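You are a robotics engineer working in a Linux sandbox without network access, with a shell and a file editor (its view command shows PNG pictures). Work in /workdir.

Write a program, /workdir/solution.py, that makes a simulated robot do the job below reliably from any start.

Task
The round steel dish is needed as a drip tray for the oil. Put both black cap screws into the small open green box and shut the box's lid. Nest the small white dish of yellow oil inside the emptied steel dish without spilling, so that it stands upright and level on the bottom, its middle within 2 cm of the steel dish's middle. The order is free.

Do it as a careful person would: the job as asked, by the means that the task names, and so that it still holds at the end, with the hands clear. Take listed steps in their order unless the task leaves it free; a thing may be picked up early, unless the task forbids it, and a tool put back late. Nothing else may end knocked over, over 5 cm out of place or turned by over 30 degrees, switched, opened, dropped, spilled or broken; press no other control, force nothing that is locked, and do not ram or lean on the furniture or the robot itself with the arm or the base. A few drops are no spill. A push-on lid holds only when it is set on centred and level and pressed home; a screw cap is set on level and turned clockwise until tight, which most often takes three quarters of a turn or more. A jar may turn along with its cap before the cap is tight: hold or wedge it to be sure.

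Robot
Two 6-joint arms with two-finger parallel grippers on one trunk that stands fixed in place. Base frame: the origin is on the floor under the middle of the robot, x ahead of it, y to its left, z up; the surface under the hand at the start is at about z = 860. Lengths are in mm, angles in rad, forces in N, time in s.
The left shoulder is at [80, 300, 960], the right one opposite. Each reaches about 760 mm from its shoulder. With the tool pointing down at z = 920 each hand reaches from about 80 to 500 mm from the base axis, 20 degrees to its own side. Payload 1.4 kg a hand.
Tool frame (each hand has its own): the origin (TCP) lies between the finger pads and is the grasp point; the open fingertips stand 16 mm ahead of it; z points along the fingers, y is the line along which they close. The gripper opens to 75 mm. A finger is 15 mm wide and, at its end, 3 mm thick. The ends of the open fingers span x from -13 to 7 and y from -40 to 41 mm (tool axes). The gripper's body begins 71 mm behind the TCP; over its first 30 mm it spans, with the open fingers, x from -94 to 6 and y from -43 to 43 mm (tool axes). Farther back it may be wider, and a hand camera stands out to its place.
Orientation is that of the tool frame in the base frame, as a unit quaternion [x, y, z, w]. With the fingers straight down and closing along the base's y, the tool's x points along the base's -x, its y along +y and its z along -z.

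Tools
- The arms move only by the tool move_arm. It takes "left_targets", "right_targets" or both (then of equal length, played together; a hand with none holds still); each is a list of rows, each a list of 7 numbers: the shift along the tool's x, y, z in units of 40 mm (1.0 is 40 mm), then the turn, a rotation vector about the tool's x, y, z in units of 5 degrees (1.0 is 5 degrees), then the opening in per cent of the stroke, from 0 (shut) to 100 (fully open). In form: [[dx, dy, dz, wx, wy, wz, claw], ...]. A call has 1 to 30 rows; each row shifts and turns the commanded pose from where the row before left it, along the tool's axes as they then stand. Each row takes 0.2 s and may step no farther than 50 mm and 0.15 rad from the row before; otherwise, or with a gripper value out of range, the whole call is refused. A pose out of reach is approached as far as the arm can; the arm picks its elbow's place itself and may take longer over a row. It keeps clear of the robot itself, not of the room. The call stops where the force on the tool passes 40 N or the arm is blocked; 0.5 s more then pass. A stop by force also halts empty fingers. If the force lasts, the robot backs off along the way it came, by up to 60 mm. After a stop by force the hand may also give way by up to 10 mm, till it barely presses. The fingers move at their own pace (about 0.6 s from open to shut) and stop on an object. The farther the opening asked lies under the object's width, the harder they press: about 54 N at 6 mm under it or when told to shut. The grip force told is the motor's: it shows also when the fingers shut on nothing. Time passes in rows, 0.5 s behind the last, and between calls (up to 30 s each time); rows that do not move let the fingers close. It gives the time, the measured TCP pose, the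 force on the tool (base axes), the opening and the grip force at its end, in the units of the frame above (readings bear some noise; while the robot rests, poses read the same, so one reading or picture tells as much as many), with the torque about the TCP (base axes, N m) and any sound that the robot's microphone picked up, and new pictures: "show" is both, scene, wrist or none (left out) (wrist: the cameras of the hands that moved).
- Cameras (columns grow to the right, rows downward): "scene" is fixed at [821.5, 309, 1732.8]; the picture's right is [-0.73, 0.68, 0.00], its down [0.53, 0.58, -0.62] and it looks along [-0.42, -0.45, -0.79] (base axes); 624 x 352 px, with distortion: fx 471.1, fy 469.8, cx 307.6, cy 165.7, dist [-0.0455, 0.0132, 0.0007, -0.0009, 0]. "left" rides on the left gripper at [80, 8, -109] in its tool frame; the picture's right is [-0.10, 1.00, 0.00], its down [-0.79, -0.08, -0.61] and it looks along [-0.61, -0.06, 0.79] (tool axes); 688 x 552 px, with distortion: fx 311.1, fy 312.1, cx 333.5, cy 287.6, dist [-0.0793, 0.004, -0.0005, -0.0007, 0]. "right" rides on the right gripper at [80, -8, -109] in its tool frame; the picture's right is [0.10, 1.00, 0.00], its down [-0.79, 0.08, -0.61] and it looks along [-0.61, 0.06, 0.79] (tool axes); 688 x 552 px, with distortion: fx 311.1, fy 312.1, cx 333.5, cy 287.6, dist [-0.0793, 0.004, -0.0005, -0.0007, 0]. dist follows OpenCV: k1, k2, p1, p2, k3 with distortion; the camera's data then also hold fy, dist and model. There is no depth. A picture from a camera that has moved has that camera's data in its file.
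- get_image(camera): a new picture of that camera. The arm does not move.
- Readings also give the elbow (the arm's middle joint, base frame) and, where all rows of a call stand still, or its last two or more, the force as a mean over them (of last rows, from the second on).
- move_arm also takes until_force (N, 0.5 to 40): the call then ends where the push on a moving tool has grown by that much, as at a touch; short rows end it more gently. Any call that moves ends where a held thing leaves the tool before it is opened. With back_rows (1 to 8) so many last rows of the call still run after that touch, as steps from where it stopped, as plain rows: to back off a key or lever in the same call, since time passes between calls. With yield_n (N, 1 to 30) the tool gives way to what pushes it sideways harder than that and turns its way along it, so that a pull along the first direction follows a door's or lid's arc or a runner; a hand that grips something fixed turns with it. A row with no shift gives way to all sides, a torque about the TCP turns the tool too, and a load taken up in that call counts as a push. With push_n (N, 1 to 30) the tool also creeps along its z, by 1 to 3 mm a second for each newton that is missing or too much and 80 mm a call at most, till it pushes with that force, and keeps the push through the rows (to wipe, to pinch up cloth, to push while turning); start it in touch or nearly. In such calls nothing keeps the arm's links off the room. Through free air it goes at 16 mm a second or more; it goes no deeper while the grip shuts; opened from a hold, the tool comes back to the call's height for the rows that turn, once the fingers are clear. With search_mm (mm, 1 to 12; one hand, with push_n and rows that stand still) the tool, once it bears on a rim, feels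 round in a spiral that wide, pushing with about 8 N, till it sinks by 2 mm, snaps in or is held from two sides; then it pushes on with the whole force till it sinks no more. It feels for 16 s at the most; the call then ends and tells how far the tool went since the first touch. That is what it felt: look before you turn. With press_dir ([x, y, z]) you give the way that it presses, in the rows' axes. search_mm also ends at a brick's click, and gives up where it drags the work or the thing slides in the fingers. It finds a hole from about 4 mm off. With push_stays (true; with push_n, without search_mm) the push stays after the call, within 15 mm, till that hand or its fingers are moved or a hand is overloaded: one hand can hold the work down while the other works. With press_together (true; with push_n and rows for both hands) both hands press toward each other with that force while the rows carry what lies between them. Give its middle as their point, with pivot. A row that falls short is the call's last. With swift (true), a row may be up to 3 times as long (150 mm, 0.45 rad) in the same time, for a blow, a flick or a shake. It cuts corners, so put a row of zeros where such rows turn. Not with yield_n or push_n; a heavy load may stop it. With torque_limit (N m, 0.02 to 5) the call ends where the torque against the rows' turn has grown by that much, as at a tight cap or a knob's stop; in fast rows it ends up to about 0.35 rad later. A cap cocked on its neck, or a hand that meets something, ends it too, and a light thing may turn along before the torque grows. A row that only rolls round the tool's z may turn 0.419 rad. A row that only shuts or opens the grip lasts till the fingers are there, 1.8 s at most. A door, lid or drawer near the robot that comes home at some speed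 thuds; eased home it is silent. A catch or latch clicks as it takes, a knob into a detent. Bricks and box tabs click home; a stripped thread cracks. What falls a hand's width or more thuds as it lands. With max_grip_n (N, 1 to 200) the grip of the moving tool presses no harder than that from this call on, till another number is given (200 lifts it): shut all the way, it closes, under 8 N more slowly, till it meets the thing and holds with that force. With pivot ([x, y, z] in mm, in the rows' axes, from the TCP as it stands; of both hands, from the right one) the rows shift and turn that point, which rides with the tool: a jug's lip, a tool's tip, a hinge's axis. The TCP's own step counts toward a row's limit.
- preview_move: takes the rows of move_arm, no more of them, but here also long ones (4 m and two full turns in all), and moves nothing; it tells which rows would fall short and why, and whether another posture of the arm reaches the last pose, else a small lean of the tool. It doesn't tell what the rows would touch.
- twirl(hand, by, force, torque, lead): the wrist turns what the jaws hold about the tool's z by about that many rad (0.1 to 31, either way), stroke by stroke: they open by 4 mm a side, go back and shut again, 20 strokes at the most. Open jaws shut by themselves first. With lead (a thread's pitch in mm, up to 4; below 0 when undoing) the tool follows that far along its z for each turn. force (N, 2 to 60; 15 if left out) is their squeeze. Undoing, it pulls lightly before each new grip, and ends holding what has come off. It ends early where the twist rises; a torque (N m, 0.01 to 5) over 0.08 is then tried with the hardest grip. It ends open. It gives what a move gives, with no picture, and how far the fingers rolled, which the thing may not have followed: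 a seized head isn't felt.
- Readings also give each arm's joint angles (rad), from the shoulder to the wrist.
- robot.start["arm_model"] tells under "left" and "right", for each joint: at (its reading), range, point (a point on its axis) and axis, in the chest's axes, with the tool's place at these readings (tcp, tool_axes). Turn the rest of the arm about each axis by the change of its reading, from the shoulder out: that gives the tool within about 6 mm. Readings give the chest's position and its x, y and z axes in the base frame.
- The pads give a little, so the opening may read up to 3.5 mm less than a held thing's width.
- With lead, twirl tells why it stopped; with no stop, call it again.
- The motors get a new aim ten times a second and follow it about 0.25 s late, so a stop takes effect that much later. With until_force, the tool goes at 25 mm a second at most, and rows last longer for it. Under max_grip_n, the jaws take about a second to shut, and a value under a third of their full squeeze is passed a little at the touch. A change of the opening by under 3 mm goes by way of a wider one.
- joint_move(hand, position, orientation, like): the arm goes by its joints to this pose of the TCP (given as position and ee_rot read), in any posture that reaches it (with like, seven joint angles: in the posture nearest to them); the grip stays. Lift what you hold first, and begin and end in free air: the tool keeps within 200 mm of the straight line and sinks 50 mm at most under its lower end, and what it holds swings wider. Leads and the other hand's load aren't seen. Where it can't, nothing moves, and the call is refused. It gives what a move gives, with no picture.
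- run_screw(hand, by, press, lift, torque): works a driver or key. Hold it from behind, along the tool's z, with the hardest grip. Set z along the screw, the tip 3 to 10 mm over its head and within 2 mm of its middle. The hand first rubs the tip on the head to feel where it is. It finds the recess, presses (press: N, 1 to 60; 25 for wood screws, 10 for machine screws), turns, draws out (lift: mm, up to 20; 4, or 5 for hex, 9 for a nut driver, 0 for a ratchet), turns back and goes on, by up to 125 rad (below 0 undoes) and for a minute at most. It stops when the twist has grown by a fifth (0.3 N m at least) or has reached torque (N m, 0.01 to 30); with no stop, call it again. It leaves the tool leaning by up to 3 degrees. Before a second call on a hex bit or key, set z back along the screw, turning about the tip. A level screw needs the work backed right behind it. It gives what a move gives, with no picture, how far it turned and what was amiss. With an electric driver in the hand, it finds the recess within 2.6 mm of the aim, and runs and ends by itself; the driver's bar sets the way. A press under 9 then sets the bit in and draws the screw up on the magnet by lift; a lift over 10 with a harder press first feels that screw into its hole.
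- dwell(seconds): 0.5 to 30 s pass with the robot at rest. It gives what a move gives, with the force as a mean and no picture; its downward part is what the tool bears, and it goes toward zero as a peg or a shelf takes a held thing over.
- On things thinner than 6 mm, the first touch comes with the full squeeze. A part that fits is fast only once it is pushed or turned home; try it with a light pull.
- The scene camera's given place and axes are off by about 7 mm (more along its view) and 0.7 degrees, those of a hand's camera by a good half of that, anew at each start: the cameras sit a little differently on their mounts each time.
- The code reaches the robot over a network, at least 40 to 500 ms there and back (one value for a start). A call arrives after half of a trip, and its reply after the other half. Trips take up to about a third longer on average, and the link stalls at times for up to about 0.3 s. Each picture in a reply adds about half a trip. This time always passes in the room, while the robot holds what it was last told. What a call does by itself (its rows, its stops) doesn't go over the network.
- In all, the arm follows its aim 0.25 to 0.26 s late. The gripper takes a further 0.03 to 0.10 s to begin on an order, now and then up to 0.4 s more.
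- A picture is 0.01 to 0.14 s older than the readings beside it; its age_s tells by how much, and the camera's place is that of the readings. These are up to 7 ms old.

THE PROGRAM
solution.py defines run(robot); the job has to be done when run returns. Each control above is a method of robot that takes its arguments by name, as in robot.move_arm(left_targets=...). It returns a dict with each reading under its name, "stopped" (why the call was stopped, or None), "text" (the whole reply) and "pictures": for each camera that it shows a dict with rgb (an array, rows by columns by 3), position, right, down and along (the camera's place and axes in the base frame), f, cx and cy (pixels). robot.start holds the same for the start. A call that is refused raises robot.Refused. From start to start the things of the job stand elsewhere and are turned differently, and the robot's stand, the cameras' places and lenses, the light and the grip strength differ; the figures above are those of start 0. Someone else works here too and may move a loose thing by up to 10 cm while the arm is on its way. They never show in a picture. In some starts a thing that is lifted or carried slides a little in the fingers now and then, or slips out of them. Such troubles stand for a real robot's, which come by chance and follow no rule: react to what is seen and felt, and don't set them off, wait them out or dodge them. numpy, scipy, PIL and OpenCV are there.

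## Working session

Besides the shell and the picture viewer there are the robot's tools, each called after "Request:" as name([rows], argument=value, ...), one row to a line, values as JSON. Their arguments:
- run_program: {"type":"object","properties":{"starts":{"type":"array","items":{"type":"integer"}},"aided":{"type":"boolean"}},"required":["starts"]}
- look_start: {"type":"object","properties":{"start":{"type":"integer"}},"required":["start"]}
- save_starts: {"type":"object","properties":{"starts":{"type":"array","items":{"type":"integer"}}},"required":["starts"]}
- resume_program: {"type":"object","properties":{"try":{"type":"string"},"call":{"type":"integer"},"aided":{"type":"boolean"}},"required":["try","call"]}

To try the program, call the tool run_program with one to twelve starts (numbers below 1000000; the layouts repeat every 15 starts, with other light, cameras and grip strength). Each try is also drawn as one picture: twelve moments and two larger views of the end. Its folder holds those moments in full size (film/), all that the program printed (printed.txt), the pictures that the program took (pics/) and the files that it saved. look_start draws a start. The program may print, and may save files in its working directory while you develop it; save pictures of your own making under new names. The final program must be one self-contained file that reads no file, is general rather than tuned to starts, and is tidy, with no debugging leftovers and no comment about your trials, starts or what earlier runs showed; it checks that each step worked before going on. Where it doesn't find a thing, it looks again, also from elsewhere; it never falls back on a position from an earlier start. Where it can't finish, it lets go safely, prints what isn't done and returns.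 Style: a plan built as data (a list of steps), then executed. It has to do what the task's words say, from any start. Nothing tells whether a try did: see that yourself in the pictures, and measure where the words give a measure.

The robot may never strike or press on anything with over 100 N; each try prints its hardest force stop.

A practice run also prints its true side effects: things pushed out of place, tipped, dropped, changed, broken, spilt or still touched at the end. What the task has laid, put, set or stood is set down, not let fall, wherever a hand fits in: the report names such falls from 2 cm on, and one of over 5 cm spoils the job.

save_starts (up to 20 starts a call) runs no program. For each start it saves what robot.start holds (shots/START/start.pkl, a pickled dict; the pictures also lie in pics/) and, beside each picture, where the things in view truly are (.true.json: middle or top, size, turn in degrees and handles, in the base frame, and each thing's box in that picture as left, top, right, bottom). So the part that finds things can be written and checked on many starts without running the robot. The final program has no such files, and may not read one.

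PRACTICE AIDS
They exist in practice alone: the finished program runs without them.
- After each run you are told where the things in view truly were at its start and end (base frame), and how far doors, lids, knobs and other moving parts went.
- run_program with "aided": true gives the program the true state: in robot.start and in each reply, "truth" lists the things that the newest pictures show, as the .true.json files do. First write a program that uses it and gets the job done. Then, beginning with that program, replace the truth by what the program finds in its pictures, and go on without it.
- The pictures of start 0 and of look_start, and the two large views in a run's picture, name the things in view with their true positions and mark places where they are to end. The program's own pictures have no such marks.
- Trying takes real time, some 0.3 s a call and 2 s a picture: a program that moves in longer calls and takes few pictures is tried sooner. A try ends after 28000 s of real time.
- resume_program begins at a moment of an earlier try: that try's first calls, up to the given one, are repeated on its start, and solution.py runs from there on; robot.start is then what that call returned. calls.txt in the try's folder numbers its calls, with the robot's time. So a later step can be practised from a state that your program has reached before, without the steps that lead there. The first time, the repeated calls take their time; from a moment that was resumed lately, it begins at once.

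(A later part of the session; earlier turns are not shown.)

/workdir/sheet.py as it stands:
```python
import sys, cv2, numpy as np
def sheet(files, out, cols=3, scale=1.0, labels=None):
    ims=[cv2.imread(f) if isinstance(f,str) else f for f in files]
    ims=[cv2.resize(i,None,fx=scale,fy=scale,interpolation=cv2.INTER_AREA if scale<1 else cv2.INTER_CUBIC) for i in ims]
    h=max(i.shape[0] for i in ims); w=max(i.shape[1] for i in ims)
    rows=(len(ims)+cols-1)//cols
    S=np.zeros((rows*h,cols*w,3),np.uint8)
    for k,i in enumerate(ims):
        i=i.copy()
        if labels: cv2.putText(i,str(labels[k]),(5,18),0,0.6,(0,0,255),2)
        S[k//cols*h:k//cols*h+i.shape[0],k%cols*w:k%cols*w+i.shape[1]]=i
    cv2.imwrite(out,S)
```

View /workdir/pics/s0.png

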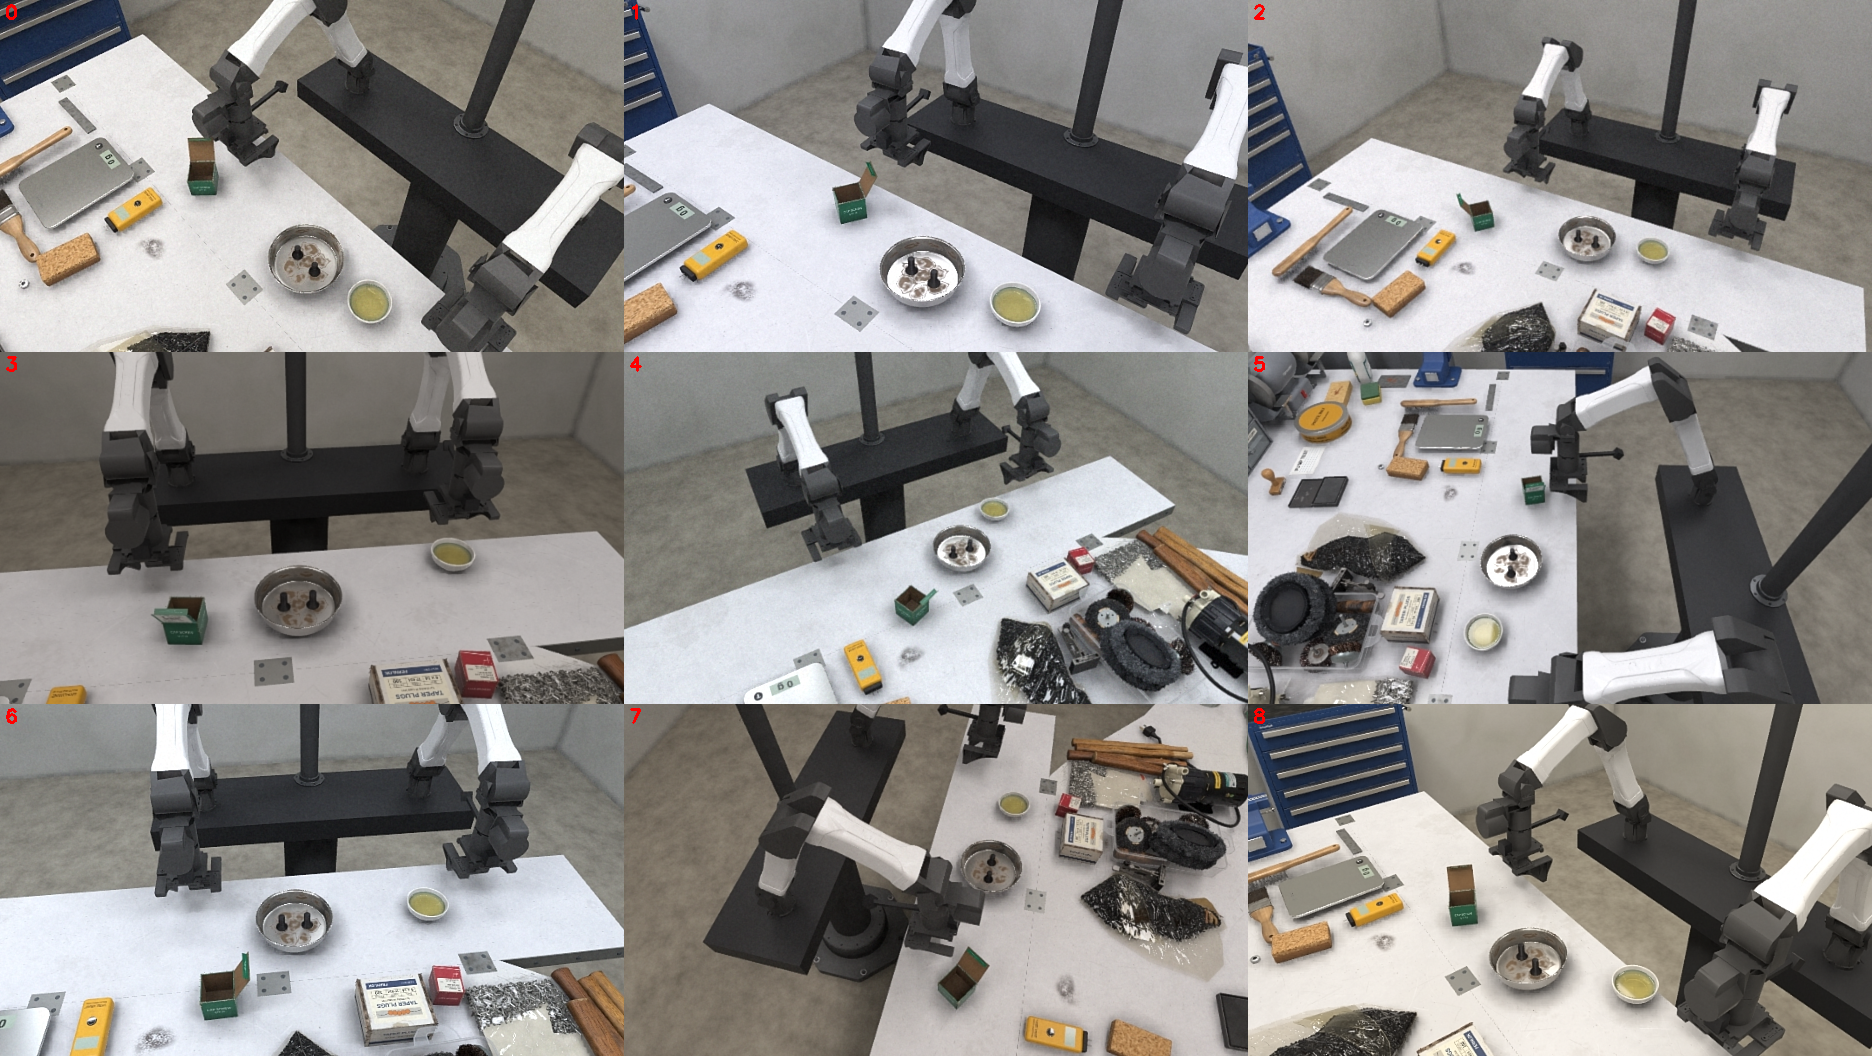

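View /workdir/pics/s1.png

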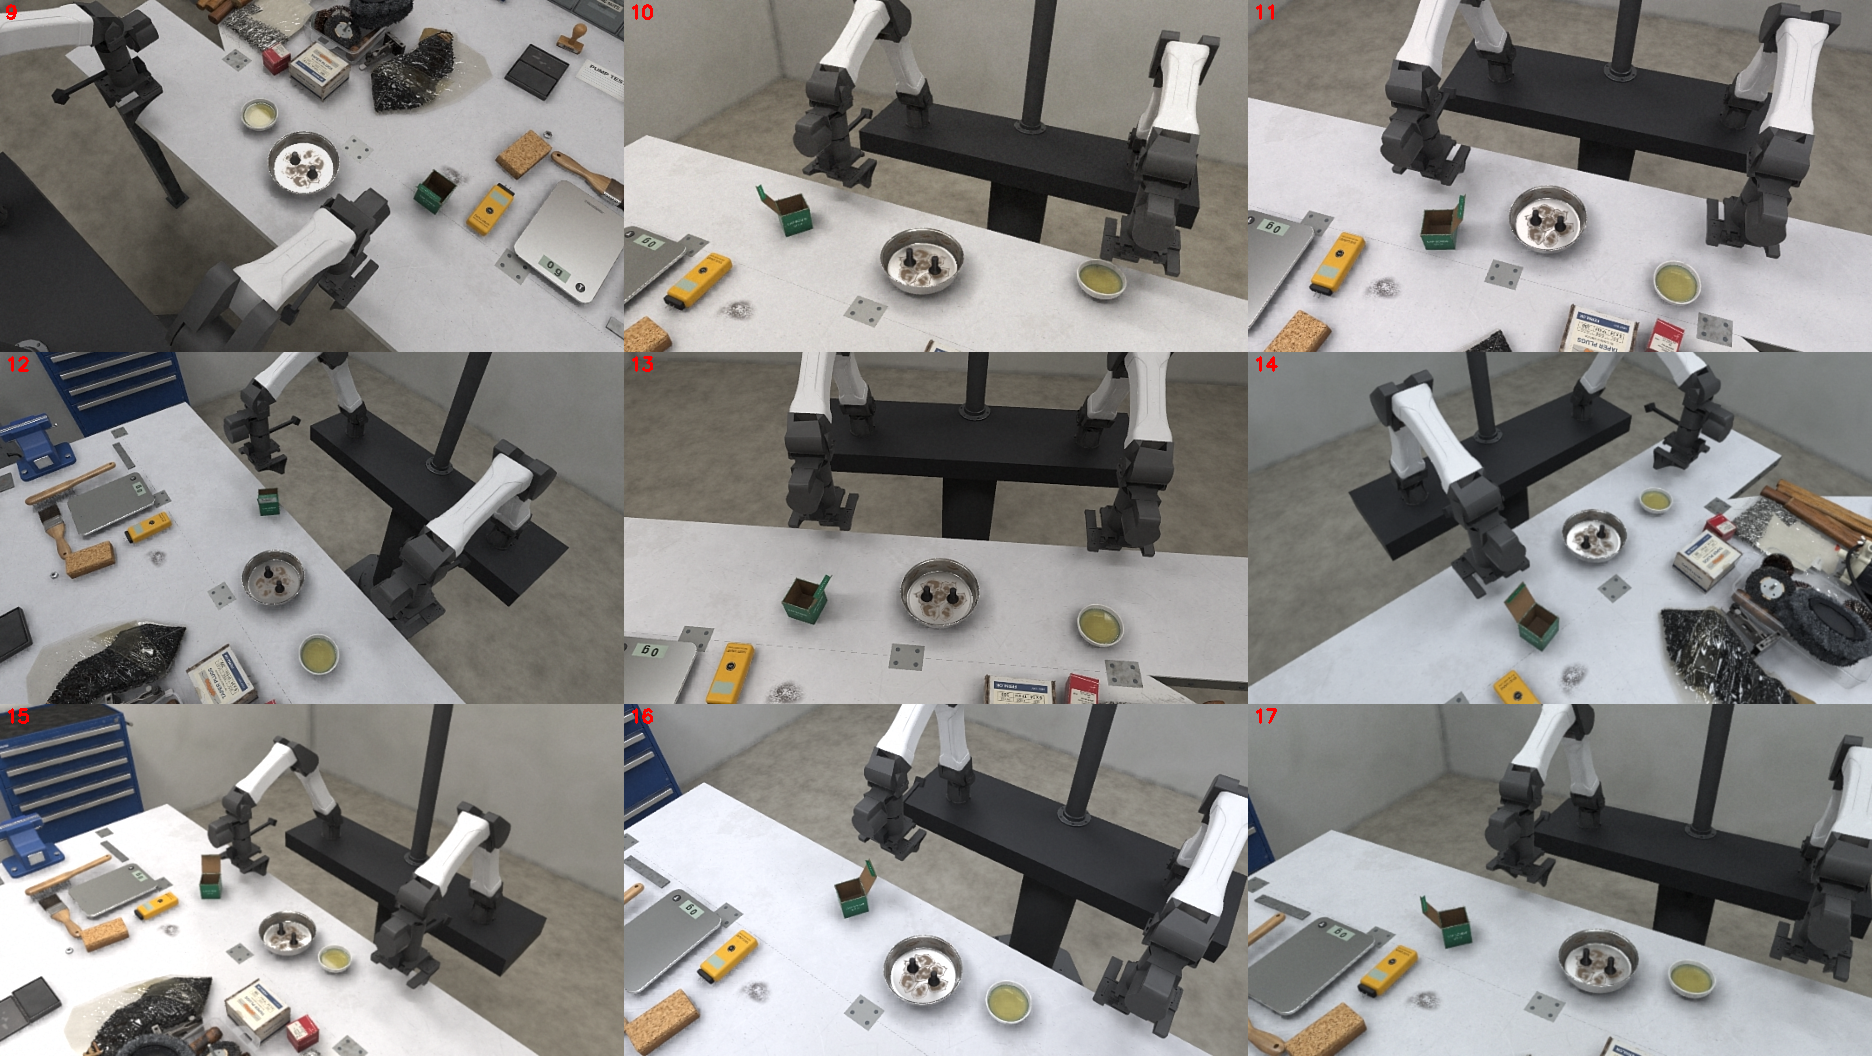

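```bash
cd /workdir; cat > kin.py <<'E'
import numpy as np, pickle
from scipy.spatial.transform import Rotation as Rot
from scipy.optimize import least_squares
def rotv(v): return Rot.from_rotvec(v).as_matrix()
class Kin:
    def __init__(s, m, chest):
        s.at=np.array(m['at']); s.rng=np.array(m['range']); s.pt=np.array(m['point'])+chest; s.ax=np.array(m['axis'])
        s.tcp=np.array(m['tcp'])+chest; s.R0=Rot.from_matrix(np.array(m['tool_axes']).T).as_matrix()
        s.idx=[i for i in range(7) if s.rng[i,1]>s.rng[i,0]]
    def fk(s,q):
        R=np.eye(3); t=np.zeros(3)
        for i in s.idx:
            Ri=rotv(s.ax[i]/np.linalg.norm(s.ax[i])*(q[i]-s.at[i]))
            t=t+R@(s.pt[i]-Ri@s.pt[i]); R=R@Ri
        return R@s.tcp+t, R@s.R0
    def ik(s,p,R,q0=None):
        q0=s.at.copy() if q0 is None else np.array(q0)
        def f(x):
            q=q0.copy(); q[s.idx]=x
            pp,RR=s.fk(q)
            return np.r_[pp-p,200*Rot.from_matrix(RR@R.T).as_rotvec()]
        r=least_squares(f,np.clip(q0[s.idx],s.rng[s.idx,0]+1e-3,s.rng[s.idx,1]-1e-3),bounds=(s.rng[s.idx,0],s.rng[s.idx,1]))
        q=q0.copy(); q[s.idx]=r.x
        return q,np.linalg.norm(r.fun)
def tool(az,tilt,roll=0):
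    az,tilt,roll=np.radians([az,tilt,roll])
    return rotv([0,0,az])@rotv([0,-tilt,0])@np.diag([-1.,1,-1])@rotv([0,0,roll])
if __name__=='__main__':
    s=pickle.load(open('shots/0/start.pkl','rb'))
    K=Kin(s['arm_model']['right'],np.array([0,0,960.]))
    for roll in (0,45,90,115):
      for tilt in (0,10,20,30,40,50,60,70):
        best=None
        out=[]
        for z in (890,940,1000):
          best=None
          for d in range(400,800,10):
            q,e=K.ik(np.array([60+d,-300,z]),tool(0,tilt,roll))
            if e<0.5: best=(d,q.round(2))
          out.append(best[0] if best else None)
        print(roll,tilt,out,best)
E
python3 kin.py
```

```text
0 0 [450, 420, None] None
0 10 [500, 480, 430] (430, array([0.  , 0.72, 0.  , 0.74, 1.51, 1.57, 0.  ]))
0 20 [540, 520, 490] (490, array([0.  , 0.88, 0.  , 0.47, 1.45, 1.57, 0.  ]))
0 30 [590, 570, 540] (540, array([0.  , 0.94, 0.  , 0.4 , 1.28, 1.57, 0.  ]))
0 40 [630, 620, 590] (590, array([0.  , 1.  , 0.  , 0.36, 1.08, 1.57, 0.  ]))
0 50 [670, 660, 630] (630, array([0.  , 0.93, 0.  , 0.59, 0.74, 1.57, 0.  ]))
0 60 [710, 700, 680] (680, array([0.  , 1.08, 0.  , 0.44, 0.58, 1.57, 0.  ]))
0 70 [740, 730, 720] (720, array([0.  , 1.21, 0.  , 0.31, 0.39, 1.57, 0.  ]))
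45 0 [470, 430, None] None
45 10 [510, 490, 450] (450, array([-0.07,  0.78,  0.  ,  0.65,  1.54,  1.56,  0.72]))
45 20 [560, 540, 500] (500, array([-0.07,  0.84,  0.  ,  0.56,  1.39,  1.55,  0.72]))
45 30 [600, 580, 550] (550, array([-0.06,  0.89,  0.  ,  0.52,  1.21,  1.54,  0.73]))
45 40 [640, 630, 600] (600, array([-0.06,  0.95,  0.  ,  0.49,  1.  ,  1.53,  0.74]))
45 50 [680, 670, 650] (650, array([-0.06,  1.08,  0.  ,  0.35,  0.84,  1.53,  0.75]))
45 60 [720, 710, 690] (690, array([-0.06,  1.1 ,  0.  ,  0.44,  0.55,  1.52,  0.76]))
45 70 [740, 740, 720] (720, array([-0.05,  1.1 ,  0.  ,  0.58,  0.24,  1.52,  0.77]))
90 0 [500, 460, None] None
90 10 [540, 520, 480] (480, array([-0.1 ,  0.77,  0.  ,  0.69,  1.51,  1.55,  1.48]))
90 20 [590, 570, 540] (540, array([-0.09,  0.94,  0.  ,  0.43,  1.43,  1.54,  1.49]))
90 30 [630, 610, 590] (590, array([-0.09,  1.02,  0.  ,  0.35,  1.26,  1.53,  1.5 ]))
90 40 [670, 660, 630] (630, array([-0.08,  0.96,  0.  ,  0.57,  0.92,  1.52,  1.51]))
90 50 [710, 700, 680] (680, array([-0.08,  1.15,  0.  ,  0.32,  0.81,  1.51,  1.52]))
90 60 [740, 730, 710] (710, array([-0.08,  1.09,  0.  ,  0.56,  0.44,  1.5 ,  1.53]))
90 70 [760, 750, 740] (740, array([-0.08,  1.19,  0.  ,  0.53,  0.2 ,  1.5 ,  1.55]))
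115 0 [520, 480, 410] (410, array([-0.1 ,  0.5 ,  0.  ,  1.12,  1.52,  1.57,  1.91]))
115 10 [560, 540, 500] (500, array([-0.09,  0.77,  0.  ,  0.7 ,  1.5 ,  1.56,  1.92]))
115 20 [610, 590, 560] (560, array([-0.08,  0.92,  0.  ,  0.48,  1.39,  1.54,  1.93]))
115 30 [650, 630, 610] (610, array([-0.08,  1.  ,  0.  ,  0.42,  1.2 ,  1.53,  1.94]))
115 40 [690, 680, 650] (650, array([-0.08,  0.98,  0.  ,  0.57,  0.89,  1.52,  1.95]))
115 50 [720, 710, 690] (690, array([-0.07,  1.04,  0.  ,  0.59,  0.64,  1.52,  1.96]))
115 60 [750, 740, 730] (730, array([-0.07,  1.21,  0.  ,  0.4 ,  0.49,  1.51,  1.97]))
115 70 [760, 760, 750] (750, array([-0.07,  1.21,  0.  ,  0.55,  0.16,  1.51,  1.98]))
```

```bash
cd /workdir; python3 -c "
from sheet import *
import json
ims=[]
for i in (0,1,3,10,11,13,14,7):
    im=cv2.imread(f'shots/{i}/pics/000_scene.png')
    T=json.load(open(f'shots/{i}/pics/000_scene.true.json'))['things']
    for n in ('cap screw box','dish of linseed oil','steel parts dish'):
        b=[t['box'] for t in T if t['name']==n and 'box' in t][0]
        cx,cy=(b[0]+b[2])//2,(b[1]+b[3])//2
        ims.append(cv2.getRectSubPix(im,(100,100),(cx,cy)))
sheet(ims,'pics/s2.png',6,3)
"
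```

```text
(no output)
```

View /workdir/pics/s2.png

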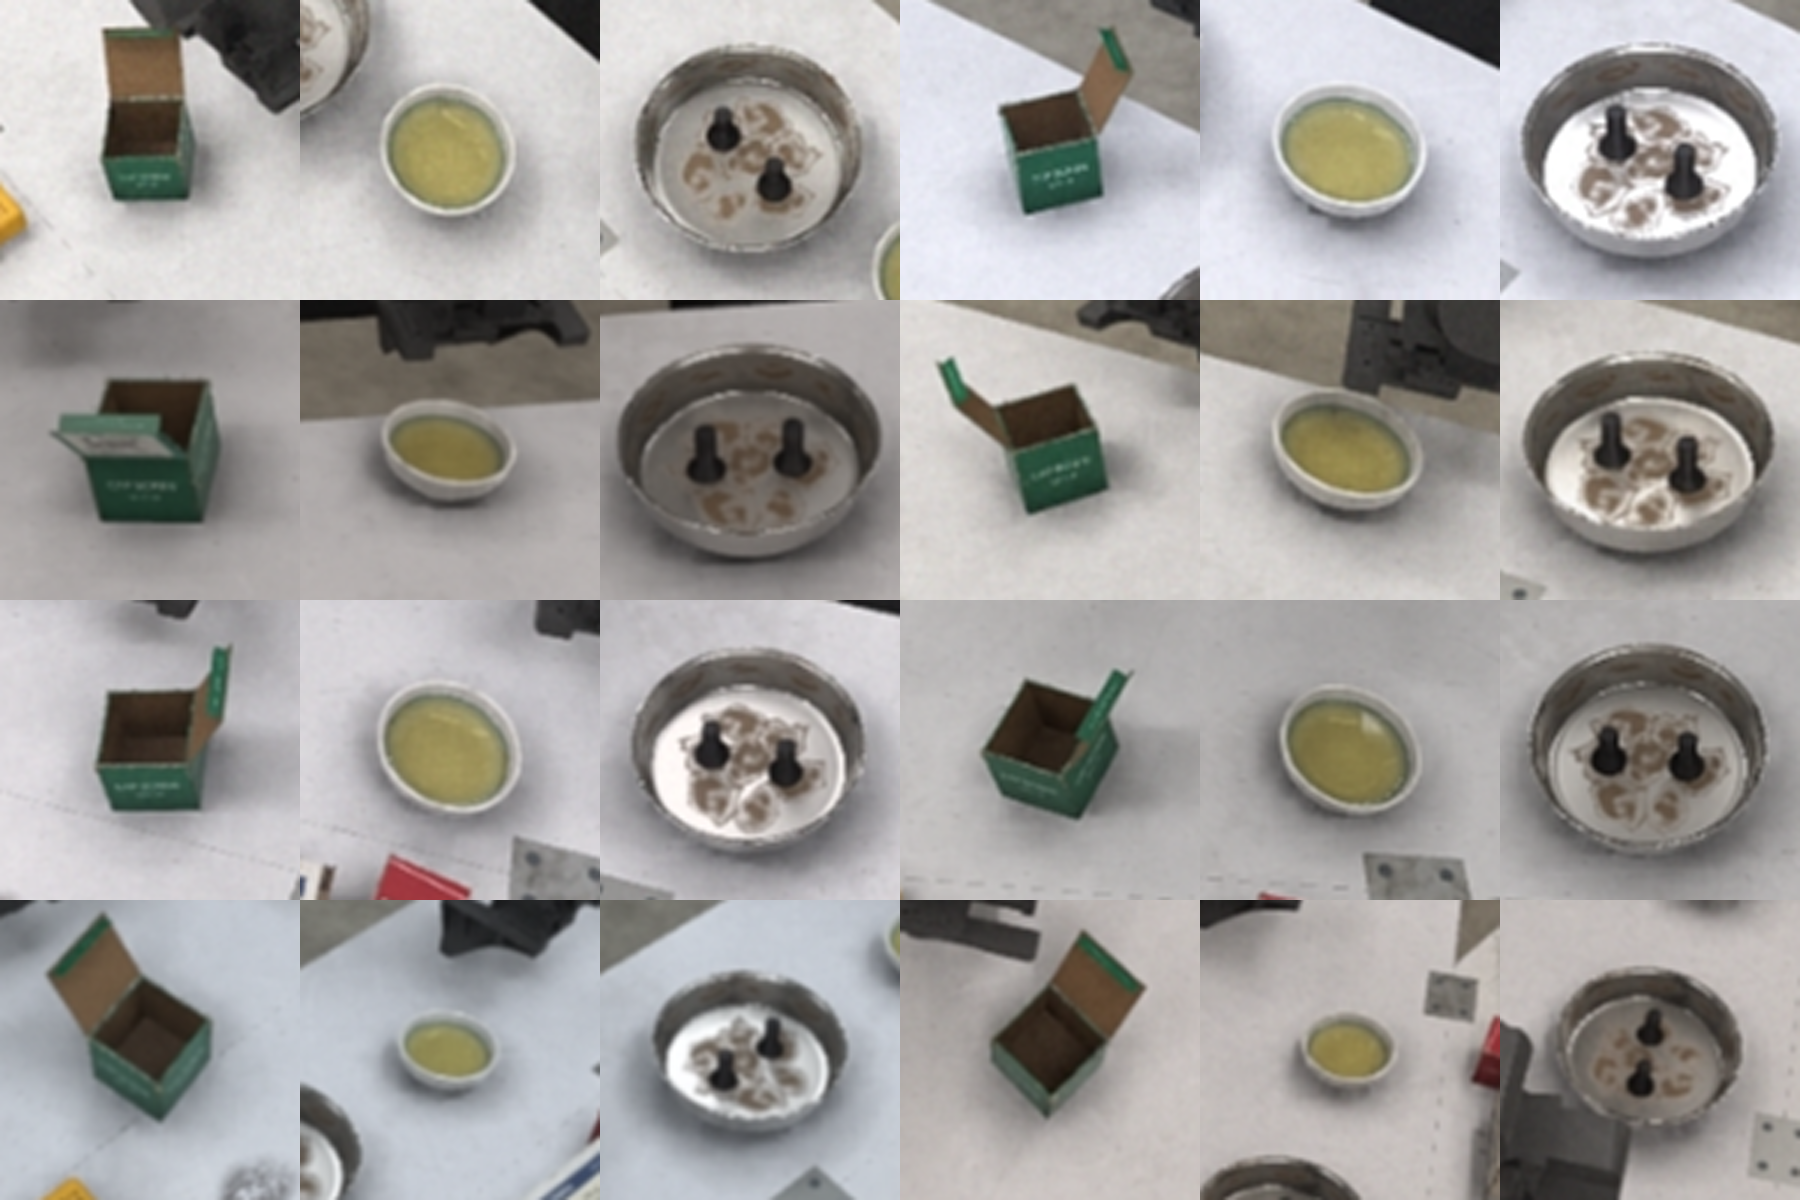

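```bash
cd /workdir; cat > devlib.py <<'E'
import numpy as np, pickle, os
from scipy.spatial.transform import Rotation as Rot
def rotv(v): return Rot.from_rotvec(v).as_matrix()
def tool(az,tilt,roll=0):
    az,tilt,roll=np.radians([az,tilt,roll])
    return rotv([0,0,az])@rotv([0,-tilt,0])@np.diag([-1.,1,-1])@rotv([0,0,roll])
LOG=[]
class Arm:
    def __init__(s,robot,side):
        s.robot=robot; s.side=side; s.last=robot.start
        s.p,s.R=s.meas(); s.claw=100
        s.base=np.array([60,300 if side=='left' else -300.])
    def meas(s):
        return np.array(s.last[s.side+'_position']),Rot.from_quat(s.last[s.side+'_ee_rot']).as_matrix()
    def az(s,p): return np.degrees(np.arctan2(p[1]-s.base[1],p[0]-s.base[0]))
    def go(s,p,R=None,claw=None,step=25,astep=.1,tag=None,**kw):
        p=np.array(p,float); R=s.R if R is None else R
        if claw is not None: s.claw=claw
        w=Rot.from_matrix(s.R.T@R).as_rotvec()
        n=int(max(1,np.ceil(np.linalg.norm(p-s.p)/step),np.ceil(np.linalg.norm(w)/astep)))
        rows=[];Rk=s.R
        for k in range(n):
            rows.append([*(Rk.T@(p-s.p)/n/40),*(np.degrees(w)/n/5),s.claw]); Rk=Rk@rotv(w/n)
        rows=[[float(x) for x in r] for r in rows]
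        while len(rows)>30:
            s.robot.move_arm(**{s.side+'_targets':rows[:30]}); rows=rows[30:]
        s.last=s.robot.move_arm(**{s.side+'_targets':rows},**kw)
        s.p,s.R=p,R
        pm,Rm=s.meas()
        print(tag,s.side,'t',s.last['time_s'],'cmd',p.round(1),'err',(pm-p).round(1),np.degrees(Rot.from_matrix(Rm@R.T).as_rotvec()).round(1),'F',s.last[s.side+'_ft_force'],'w',s.last[s.side+'_grip_width'],s.last['stopped'])
        LOG.append((tag,s.side,p,R,s.last))
        return s.last
def save(name='log.pkl'): pickle.dump(LOG,open(name,'wb'))
E
cat > solution.py <<'E'
import sys,os
sys.path.insert(0,'/workdir')
from devlib import *
def run(robot):
    print(os.getcwd(), [a for a in dir(robot) if not a.startswith('_')])
    T={}
    for t in robot.start['truth']:
        if 'centre' in t: T[t['name']]=np.array(t['centre'])
    R=Arm(robot,'right'); L=Arm(robot,'left')
    box=T['cap screw box']; dish=T['steel parts dish']; oil=T['dish of linseed oil']
    r=R.go(R.p+[0,0,110],tool(0,10),tag='up')
    print(r['text'])
    R.go(R.p,tag='zero')
    R.go(R.p,tag='zero')
    L.go(L.p+[0,0,110],tool(0,10),tag='up')
    def d(a): return np.array([np.cos(np.radians(a)),np.sin(np.radians(a)),0])
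    a=R.az(box)
    R.go(box-70*d(a)+[0,0,120],tool(a,18),tag='box1',show='both')
    R.go(box-0*d(a)+[0,0,120],tool(a,25),tag='box2',show='wrist')
    R.go(box-0*d(a)+[0,0,120],tool(a,25,90),tag='box3',show='both')
    R.go(box-0*d(a)+[0,0,120],tool(a,25,-90),tag='box4',show='both')
    a=R.az(dish)
    R.go(dish-70*d(a)+[0,0,120],tool(a,22),tag='dish1',show='wrist')
    R.go(dish-0*d(a)+[0,0,60],tool(a,30),tag='dish2',show='both')
    R.go(dish-0*d(a)+[0,0,60],tool(a,30),claw=20,tag='dish3',show='wrist')
    R.go(dish-0*d(a)+[0,0,60],tool(a,30),claw=0,tag='dish4',show='wrist')
    R.go(dish-70*d(a)+[0,0,120],tool(a,22),claw=100,tag='dish1')
    R.go([400,-300,1000],tool(0,15))
    a=L.az(oil)
    L.go(oil-50*d(a)+[0,0,80],tool(a,12),tag='oil1',show='wrist')
    L.go(oil-40*d(a)+[0,0,60],tool(a,30,90),tag='oil2',show='both')
    L.go(oil-40*d(a)+[0,0,60],tool(a,30,-90),tag='oil3',show='both')
    L.go(oil-70*d(a)+[0,0,30],tool(a,55,0),tag='oil4',show='both')
    save()
E
```

```text
(no output)
```

Request:
run_program(starts=[0], aided=true)

```text
start 0: the program ran to its end; ended at 54 s after 20 calls; force stops 0; side effects: none; picture: runs/002_start0/film.png
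truly, at the start (base frame, mm): cap screw middle [530.0, 25.0, 890.0], turned -90.0 degrees; cap screw box top [562.0, -306.0, 862.0], turned -41.0 degrees; cap screw middle [530.0, -25.0, 890.0], turned -90.0 degrees; cap screw box lid middle [534.0, -339.0, 941.0], turned to 120.0 degrees (shut 0.0, open 150.0); dish of linseed oil middle [500.0, 144.0, 875.0], turned -85.0 degrees; parts dish top [530.0, 0.0, 874.0], turned -90.0 degrees; cap screw box middle [562.0, -306.0, 887.0], turned -41.0 degrees; button middle [706.0, -350.0, 884.0], slid to -0.0 (shut 0.0, open 2.0); lock washer box lid middle [703.0, 249.0, 903.0], turned to -0.0 degrees (shut 0.0, open 150.0); lock washer box middle [705.0, 249.0, 881.0], turned -100.0 degrees; wood moisture meter middle [725.0, -350.0, 872.0], turned -90.0 degrees; steel parts dish middle [530.0, 0.0, 881.0], turned -90.0 degrees; taper plug box middle [743.0, 144.0, 887.0], turned -91.0 degrees; taper plug box lid middle [745.0, 144.0, 914.0], turned to -0.0 degrees (shut 0.0, open 150.0); parts scale tare button middle [689.0, -565.0, 879.0], slid to -0.0 (shut 0.0, open 2.0); parts scale middle [775.0, -510.0, 869.0], turned -90.0 degrees
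truly, at the end (base frame, mm): cap screw middle [530.0, 25.0, 890.0], turned -90.0 degrees; cap screw box top [562.0, -306.0, 862.0], turned -41.0 degrees; cap screw middle [530.0, -25.0, 890.0], turned -90.0 degrees; cap screw box lid middle [534.0, -339.0, 941.0], turned to 120.0 degrees (shut 0.0, open 150.0); dish of linseed oil middle [500.0, 144.0, 875.0], turned -85.0 degrees; parts dish top [530.0, 0.0, 874.0], turned -90.0 degrees; cap screw box middle [562.0, -306.0, 887.0], turned -41.0 degrees; steel parts dish middle [530.0, 0.0, 881.0], turned -90.0 degrees; lock washer box lid middle [703.0, 249.0, 903.0], turned to -0.0 degrees (shut 0.0, open 150.0); lock washer box middle [705.0, 249.0, 881.0], turned -100.0 degrees; taper plug box middle [743.0, 144.0, 887.0], turned -91.0 degrees; taper plug box lid middle [745.0, 144.0, 914.0], turned to -0.0 degrees (shut 0.0, open 150.0); button middle [706.0, -350.0, 884.0], slid to -0.0 (shut 0.0, open 2.0); wood moisture meter middle [725.0, -350.0, 872.0], turned -90.0 degrees; parts scale tare button middle [689.0, -565.0, 879.0], slid to -0.0 (shut 0.0, open 2.0); rusty cup brush middle [854.0, 248.0, 898.0], turned 160.0 degrees
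truly, parts that move: cap screw box lid turns from 0 (shut) to 150 (open) degrees: 120 at the start, 120 to 120 on the way, 120 at the end; button slides from 0 (shut) to 2 (open) mm: -0 at the start, -0 to -0 on the way, -0 at the end; lock washer box lid turns from 0 (shut) to 150 (open) degrees: -0 at the start, -0 to -0 on the way, -0 at the end; taper plug box lid turns from 0 (shut) to 150 (open) degrees: -0 at the start, -0 to -0 on the way, -0 at the end; parts scale tare button slides from 0 (shut) to 2 (open) mm: -0 at the start, -0 to -0 on the way, -0 at the end; clamp arm turns from 0 (shut) to 90 (open) degrees: -0 at the start, -0 to -0 on the way, -0 at the end; clamp lever turns from 0 (shut) to 40 (open) degrees: -0 at the start, -0 to -0 on the way, -0 at the end
t_grip_width: 74.9
left_gripper_force: 0.2
left_joint angles: [-0.005, 0.463, 0.0, 1.623, 1.059, 1.576, -0.003]
left_elbow: [197.9, 300.9, 1196.0]
right_position: [398.7, -298.1, 989.4]
right_ee_rot: [-0.001, 0.997, 0.001, 0.077]
right_ft_force: [-0.6, -1.4, -3.7]
right_ft_torque: [0.05, -0.09, 0.05]
right_grip_width: 74.9
right_gripper_force: 0.1
right_joint angles: [0.005, 0.284, 0.0, 1.447, 1.257, 1.569, 0.003]
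right_elbow: [154.1, -300.2, 1212.9]
right joints allow a turn about the tool's z of: [2.094, -2.094]
chest position: [-0.1, -0.2, 959.9]
chest axes: [[1.0, 0.0, 0.0], [0.0, 1.0, 0.0], [0.0, 0.0, 1.0]]
zero right t 2.7 cmd [ 399.6 -298.9  995.3] err [-0.7  0.9 -5.9] [0.1 1.2 0.1] F [-0.5, -1.3, -1.3] w 74.9 None
zero right t 3.7 cmd [ 399.6 -298.9  995.3] err [-0.7  1.  -5.8] [0.1 1.2 0.1] F [-0.5, -0.8, -2.2] w 74.9 None
up left t 5.5 cmd [395.5 302.6 997.8] err [ 2.   1.3 -4.5] [0.1 0.7 0.2] F [6.4, -0.8, 1.0] w 74.9 None
box1 right t 7.1 cmd [ 492.  -305.2 1007. ] err [-1.5  3.2  1.9] [-0.  -0.5  0.2] F [-10.0, 0.1, -5.2] w 74.9 None
box2 right t 8.8 cmd [ 562. -306. 1007.] err [-2.3  2.3  1.3] [ 0.  -0.2  0.1] F [-12.3, -0.1, -6.3] w 74.9 None
box3 right t 13.0 cmd [ 562. -306. 1007.] err [-0.8  1.7 -6.1] [-0.   1.   0.2] F [8.2, 0.3, 2.9] w 74.9 None
box4 right t 21.2 cmd [ 562. -306. 1007.] err [-0.1 -1.8 -5.8] [-0.   1.1 -0.3] F [9.3, 0.1, 3.5] w 74.9 None
dish1 right t 24.6 cmd [ 471.   -37.7 1001. ] err [ 2.6 -2.2  1.2] [-0.2 -0.6 -0.2] F [-1.5, -1.3, 0.3] w 74.9 None
dish2 right t 26.4 cmd [530.   0. 941.] err [ 0.4 -1.1  5.1] [-0.2 -0.2 -0.2] F [-9.4, -6.9, -3.8] w 74.9 None
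dish3 right t 28.0 cmd [530.   0. 941.] err [ 0.9 -0.5  4.5] [-0.1 -0.3 -0.1] F [-5.2, -3.4, -1.5] w 14.8 None
dish4 right t 29.3 cmd [530.   0. 941.] err [ 0.8 -0.5  0.1] [-0.2  0.  -0.1] F [4.9, 2.2, 3.0] w 0.0 None
dish1 right t 31.1 cmd [ 471.   -37.7 1001. ] err [ 0.8 -0.4 -6.8] [-0.5  0.6  0.1] F [2.9, 1.8, -0.6] w 74.9 None
None right t 34.1 cmd [ 400. -300. 1000.] err [ 3.3 -0.1 -0.8] [-0.1 -0.1 -0.1] F [2.7, 1.6, 0.7] w 74.9 None
oil1 left t 36.5 cmd [452.9 160.7 955. ] err [0.9 2.1 2.4] [-0.1  0.   0.5] F [-10.2, 3.4, -3.4] w 74.9 None
oil2 left t 40.6 cmd [462.3 157.4 935. ] err [ 2.  -0.3 -2.8] [0.4 0.7 0.4] F [2.1, -0.9, 0.0] w 74.9 None
oil3 left t 48.9 cmd [462.3 157.4 935. ] err [ 0.6 -1.1 -3.3] [ 0.4  0.7 -0.3] F [3.8, -1.4, 0.3] w 74.9 None
oil4 left t 53.4 cmd [434.  167.4 905. ] err [ 1.4  1.5 -2.9] [0.1 0.8 0.4] F [5.1, -1.8, -1.5] w 74.9 None
```

```bash
cd /workdir; ls -R runs/002_start0 | head -80; head -8 runs/002_start0/printed.txt; cat runs/002_start0/calls.txt | cut -c1-200
```

```text
runs/002_start0:
calls.txt
film
film.png
log.pkl
pics
printed.txt
solution.py

runs/002_start0/film:
00_0s.png
01_5s.png
02_7s.png
03_13s.png
04_20s.png
05_21s.png
06_34s.png
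07_41s.png
08_48s.png
09_49s.png
10_53s.png
11_54s.png

runs/002_start0/pics:
000_left.json
000_left.png
000_right.json
000_right.png
000_scene.json
000_scene.png
006_right.json
006_right.png
006_scene.json
006_scene.png
007_right.json
007_right.png
008_right.json
008_right.png
008_scene.json
008_scene.png
011_right.json
011_right.png
011_scene.json
011_scene.png
012_right.json
012_right.png
013_right.json
013_right.png
013_scene.json
013_scene.png
014_right.json
014_right.png
015_right.json
015_right.png
019_left.json
019_left.png
020_left.json
020_left.png
020_scene.json
020_scene.png
023_left.json
023_left.png
023_scene.json
023_scene.png
024_left.json
024_left.png
024_scene.json
024_scene.png
/workdir/runs/002_start0 ['Refused', 'start']
up right t 1.7 cmd [ 399.6 -298.9  995.3] err [-0.9  0.8 -5.9] [0.1 1.2 0.1] F [-0.6, -1.4, -3.7] w 74.9 None
time_s: 1.7
left_position: [395.5, 302.8, 887.8]
left_ee_rot: [-0.001, 1.0, 0.003, -0.002]
left_ft_force: [-0.1, -0.2, 0.2]
left_ft_torque: [0.03, -0.02, 0.03]
left_grip_width: 74.9
1 1.7 s move_arm
2 2.7 s move_arm
3 3.7 s move_arm
4 5.5 s move_arm
5 7.1 s move_arm
6 8.8 s move_arm
7 13.0 s move_arm
8 20.0 s move_arm
9 21.2 s move_arm
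10 24.6 s move_arm
11 26.4 s move_arm
12 28.0 s move_arm
13 29.3 s move_arm
14 31.1 s move_arm
15 34.1 s move_arm
16 36.5 s move_arm
17 40.6 s move_arm
18 47.7 s move_arm
19 48.9 s move_arm
20 53.4 s move_arm
```

```bash
cd /workdir; python3 -c "
from sheet import *
d='runs/002_start0/pics/'
n=['006_right','007_right','008_right','011_right','012_right','013_right']
sheet([d+i+'.png' for i in n],'pics/a.png',3,1,n)
n=['014_right','015_right','019_left','020_left','023_left','024_left']
sheet([d+i+'.png' for i in n],'pics/b.png',3,1,n)
"
```

```text
(no output)
```

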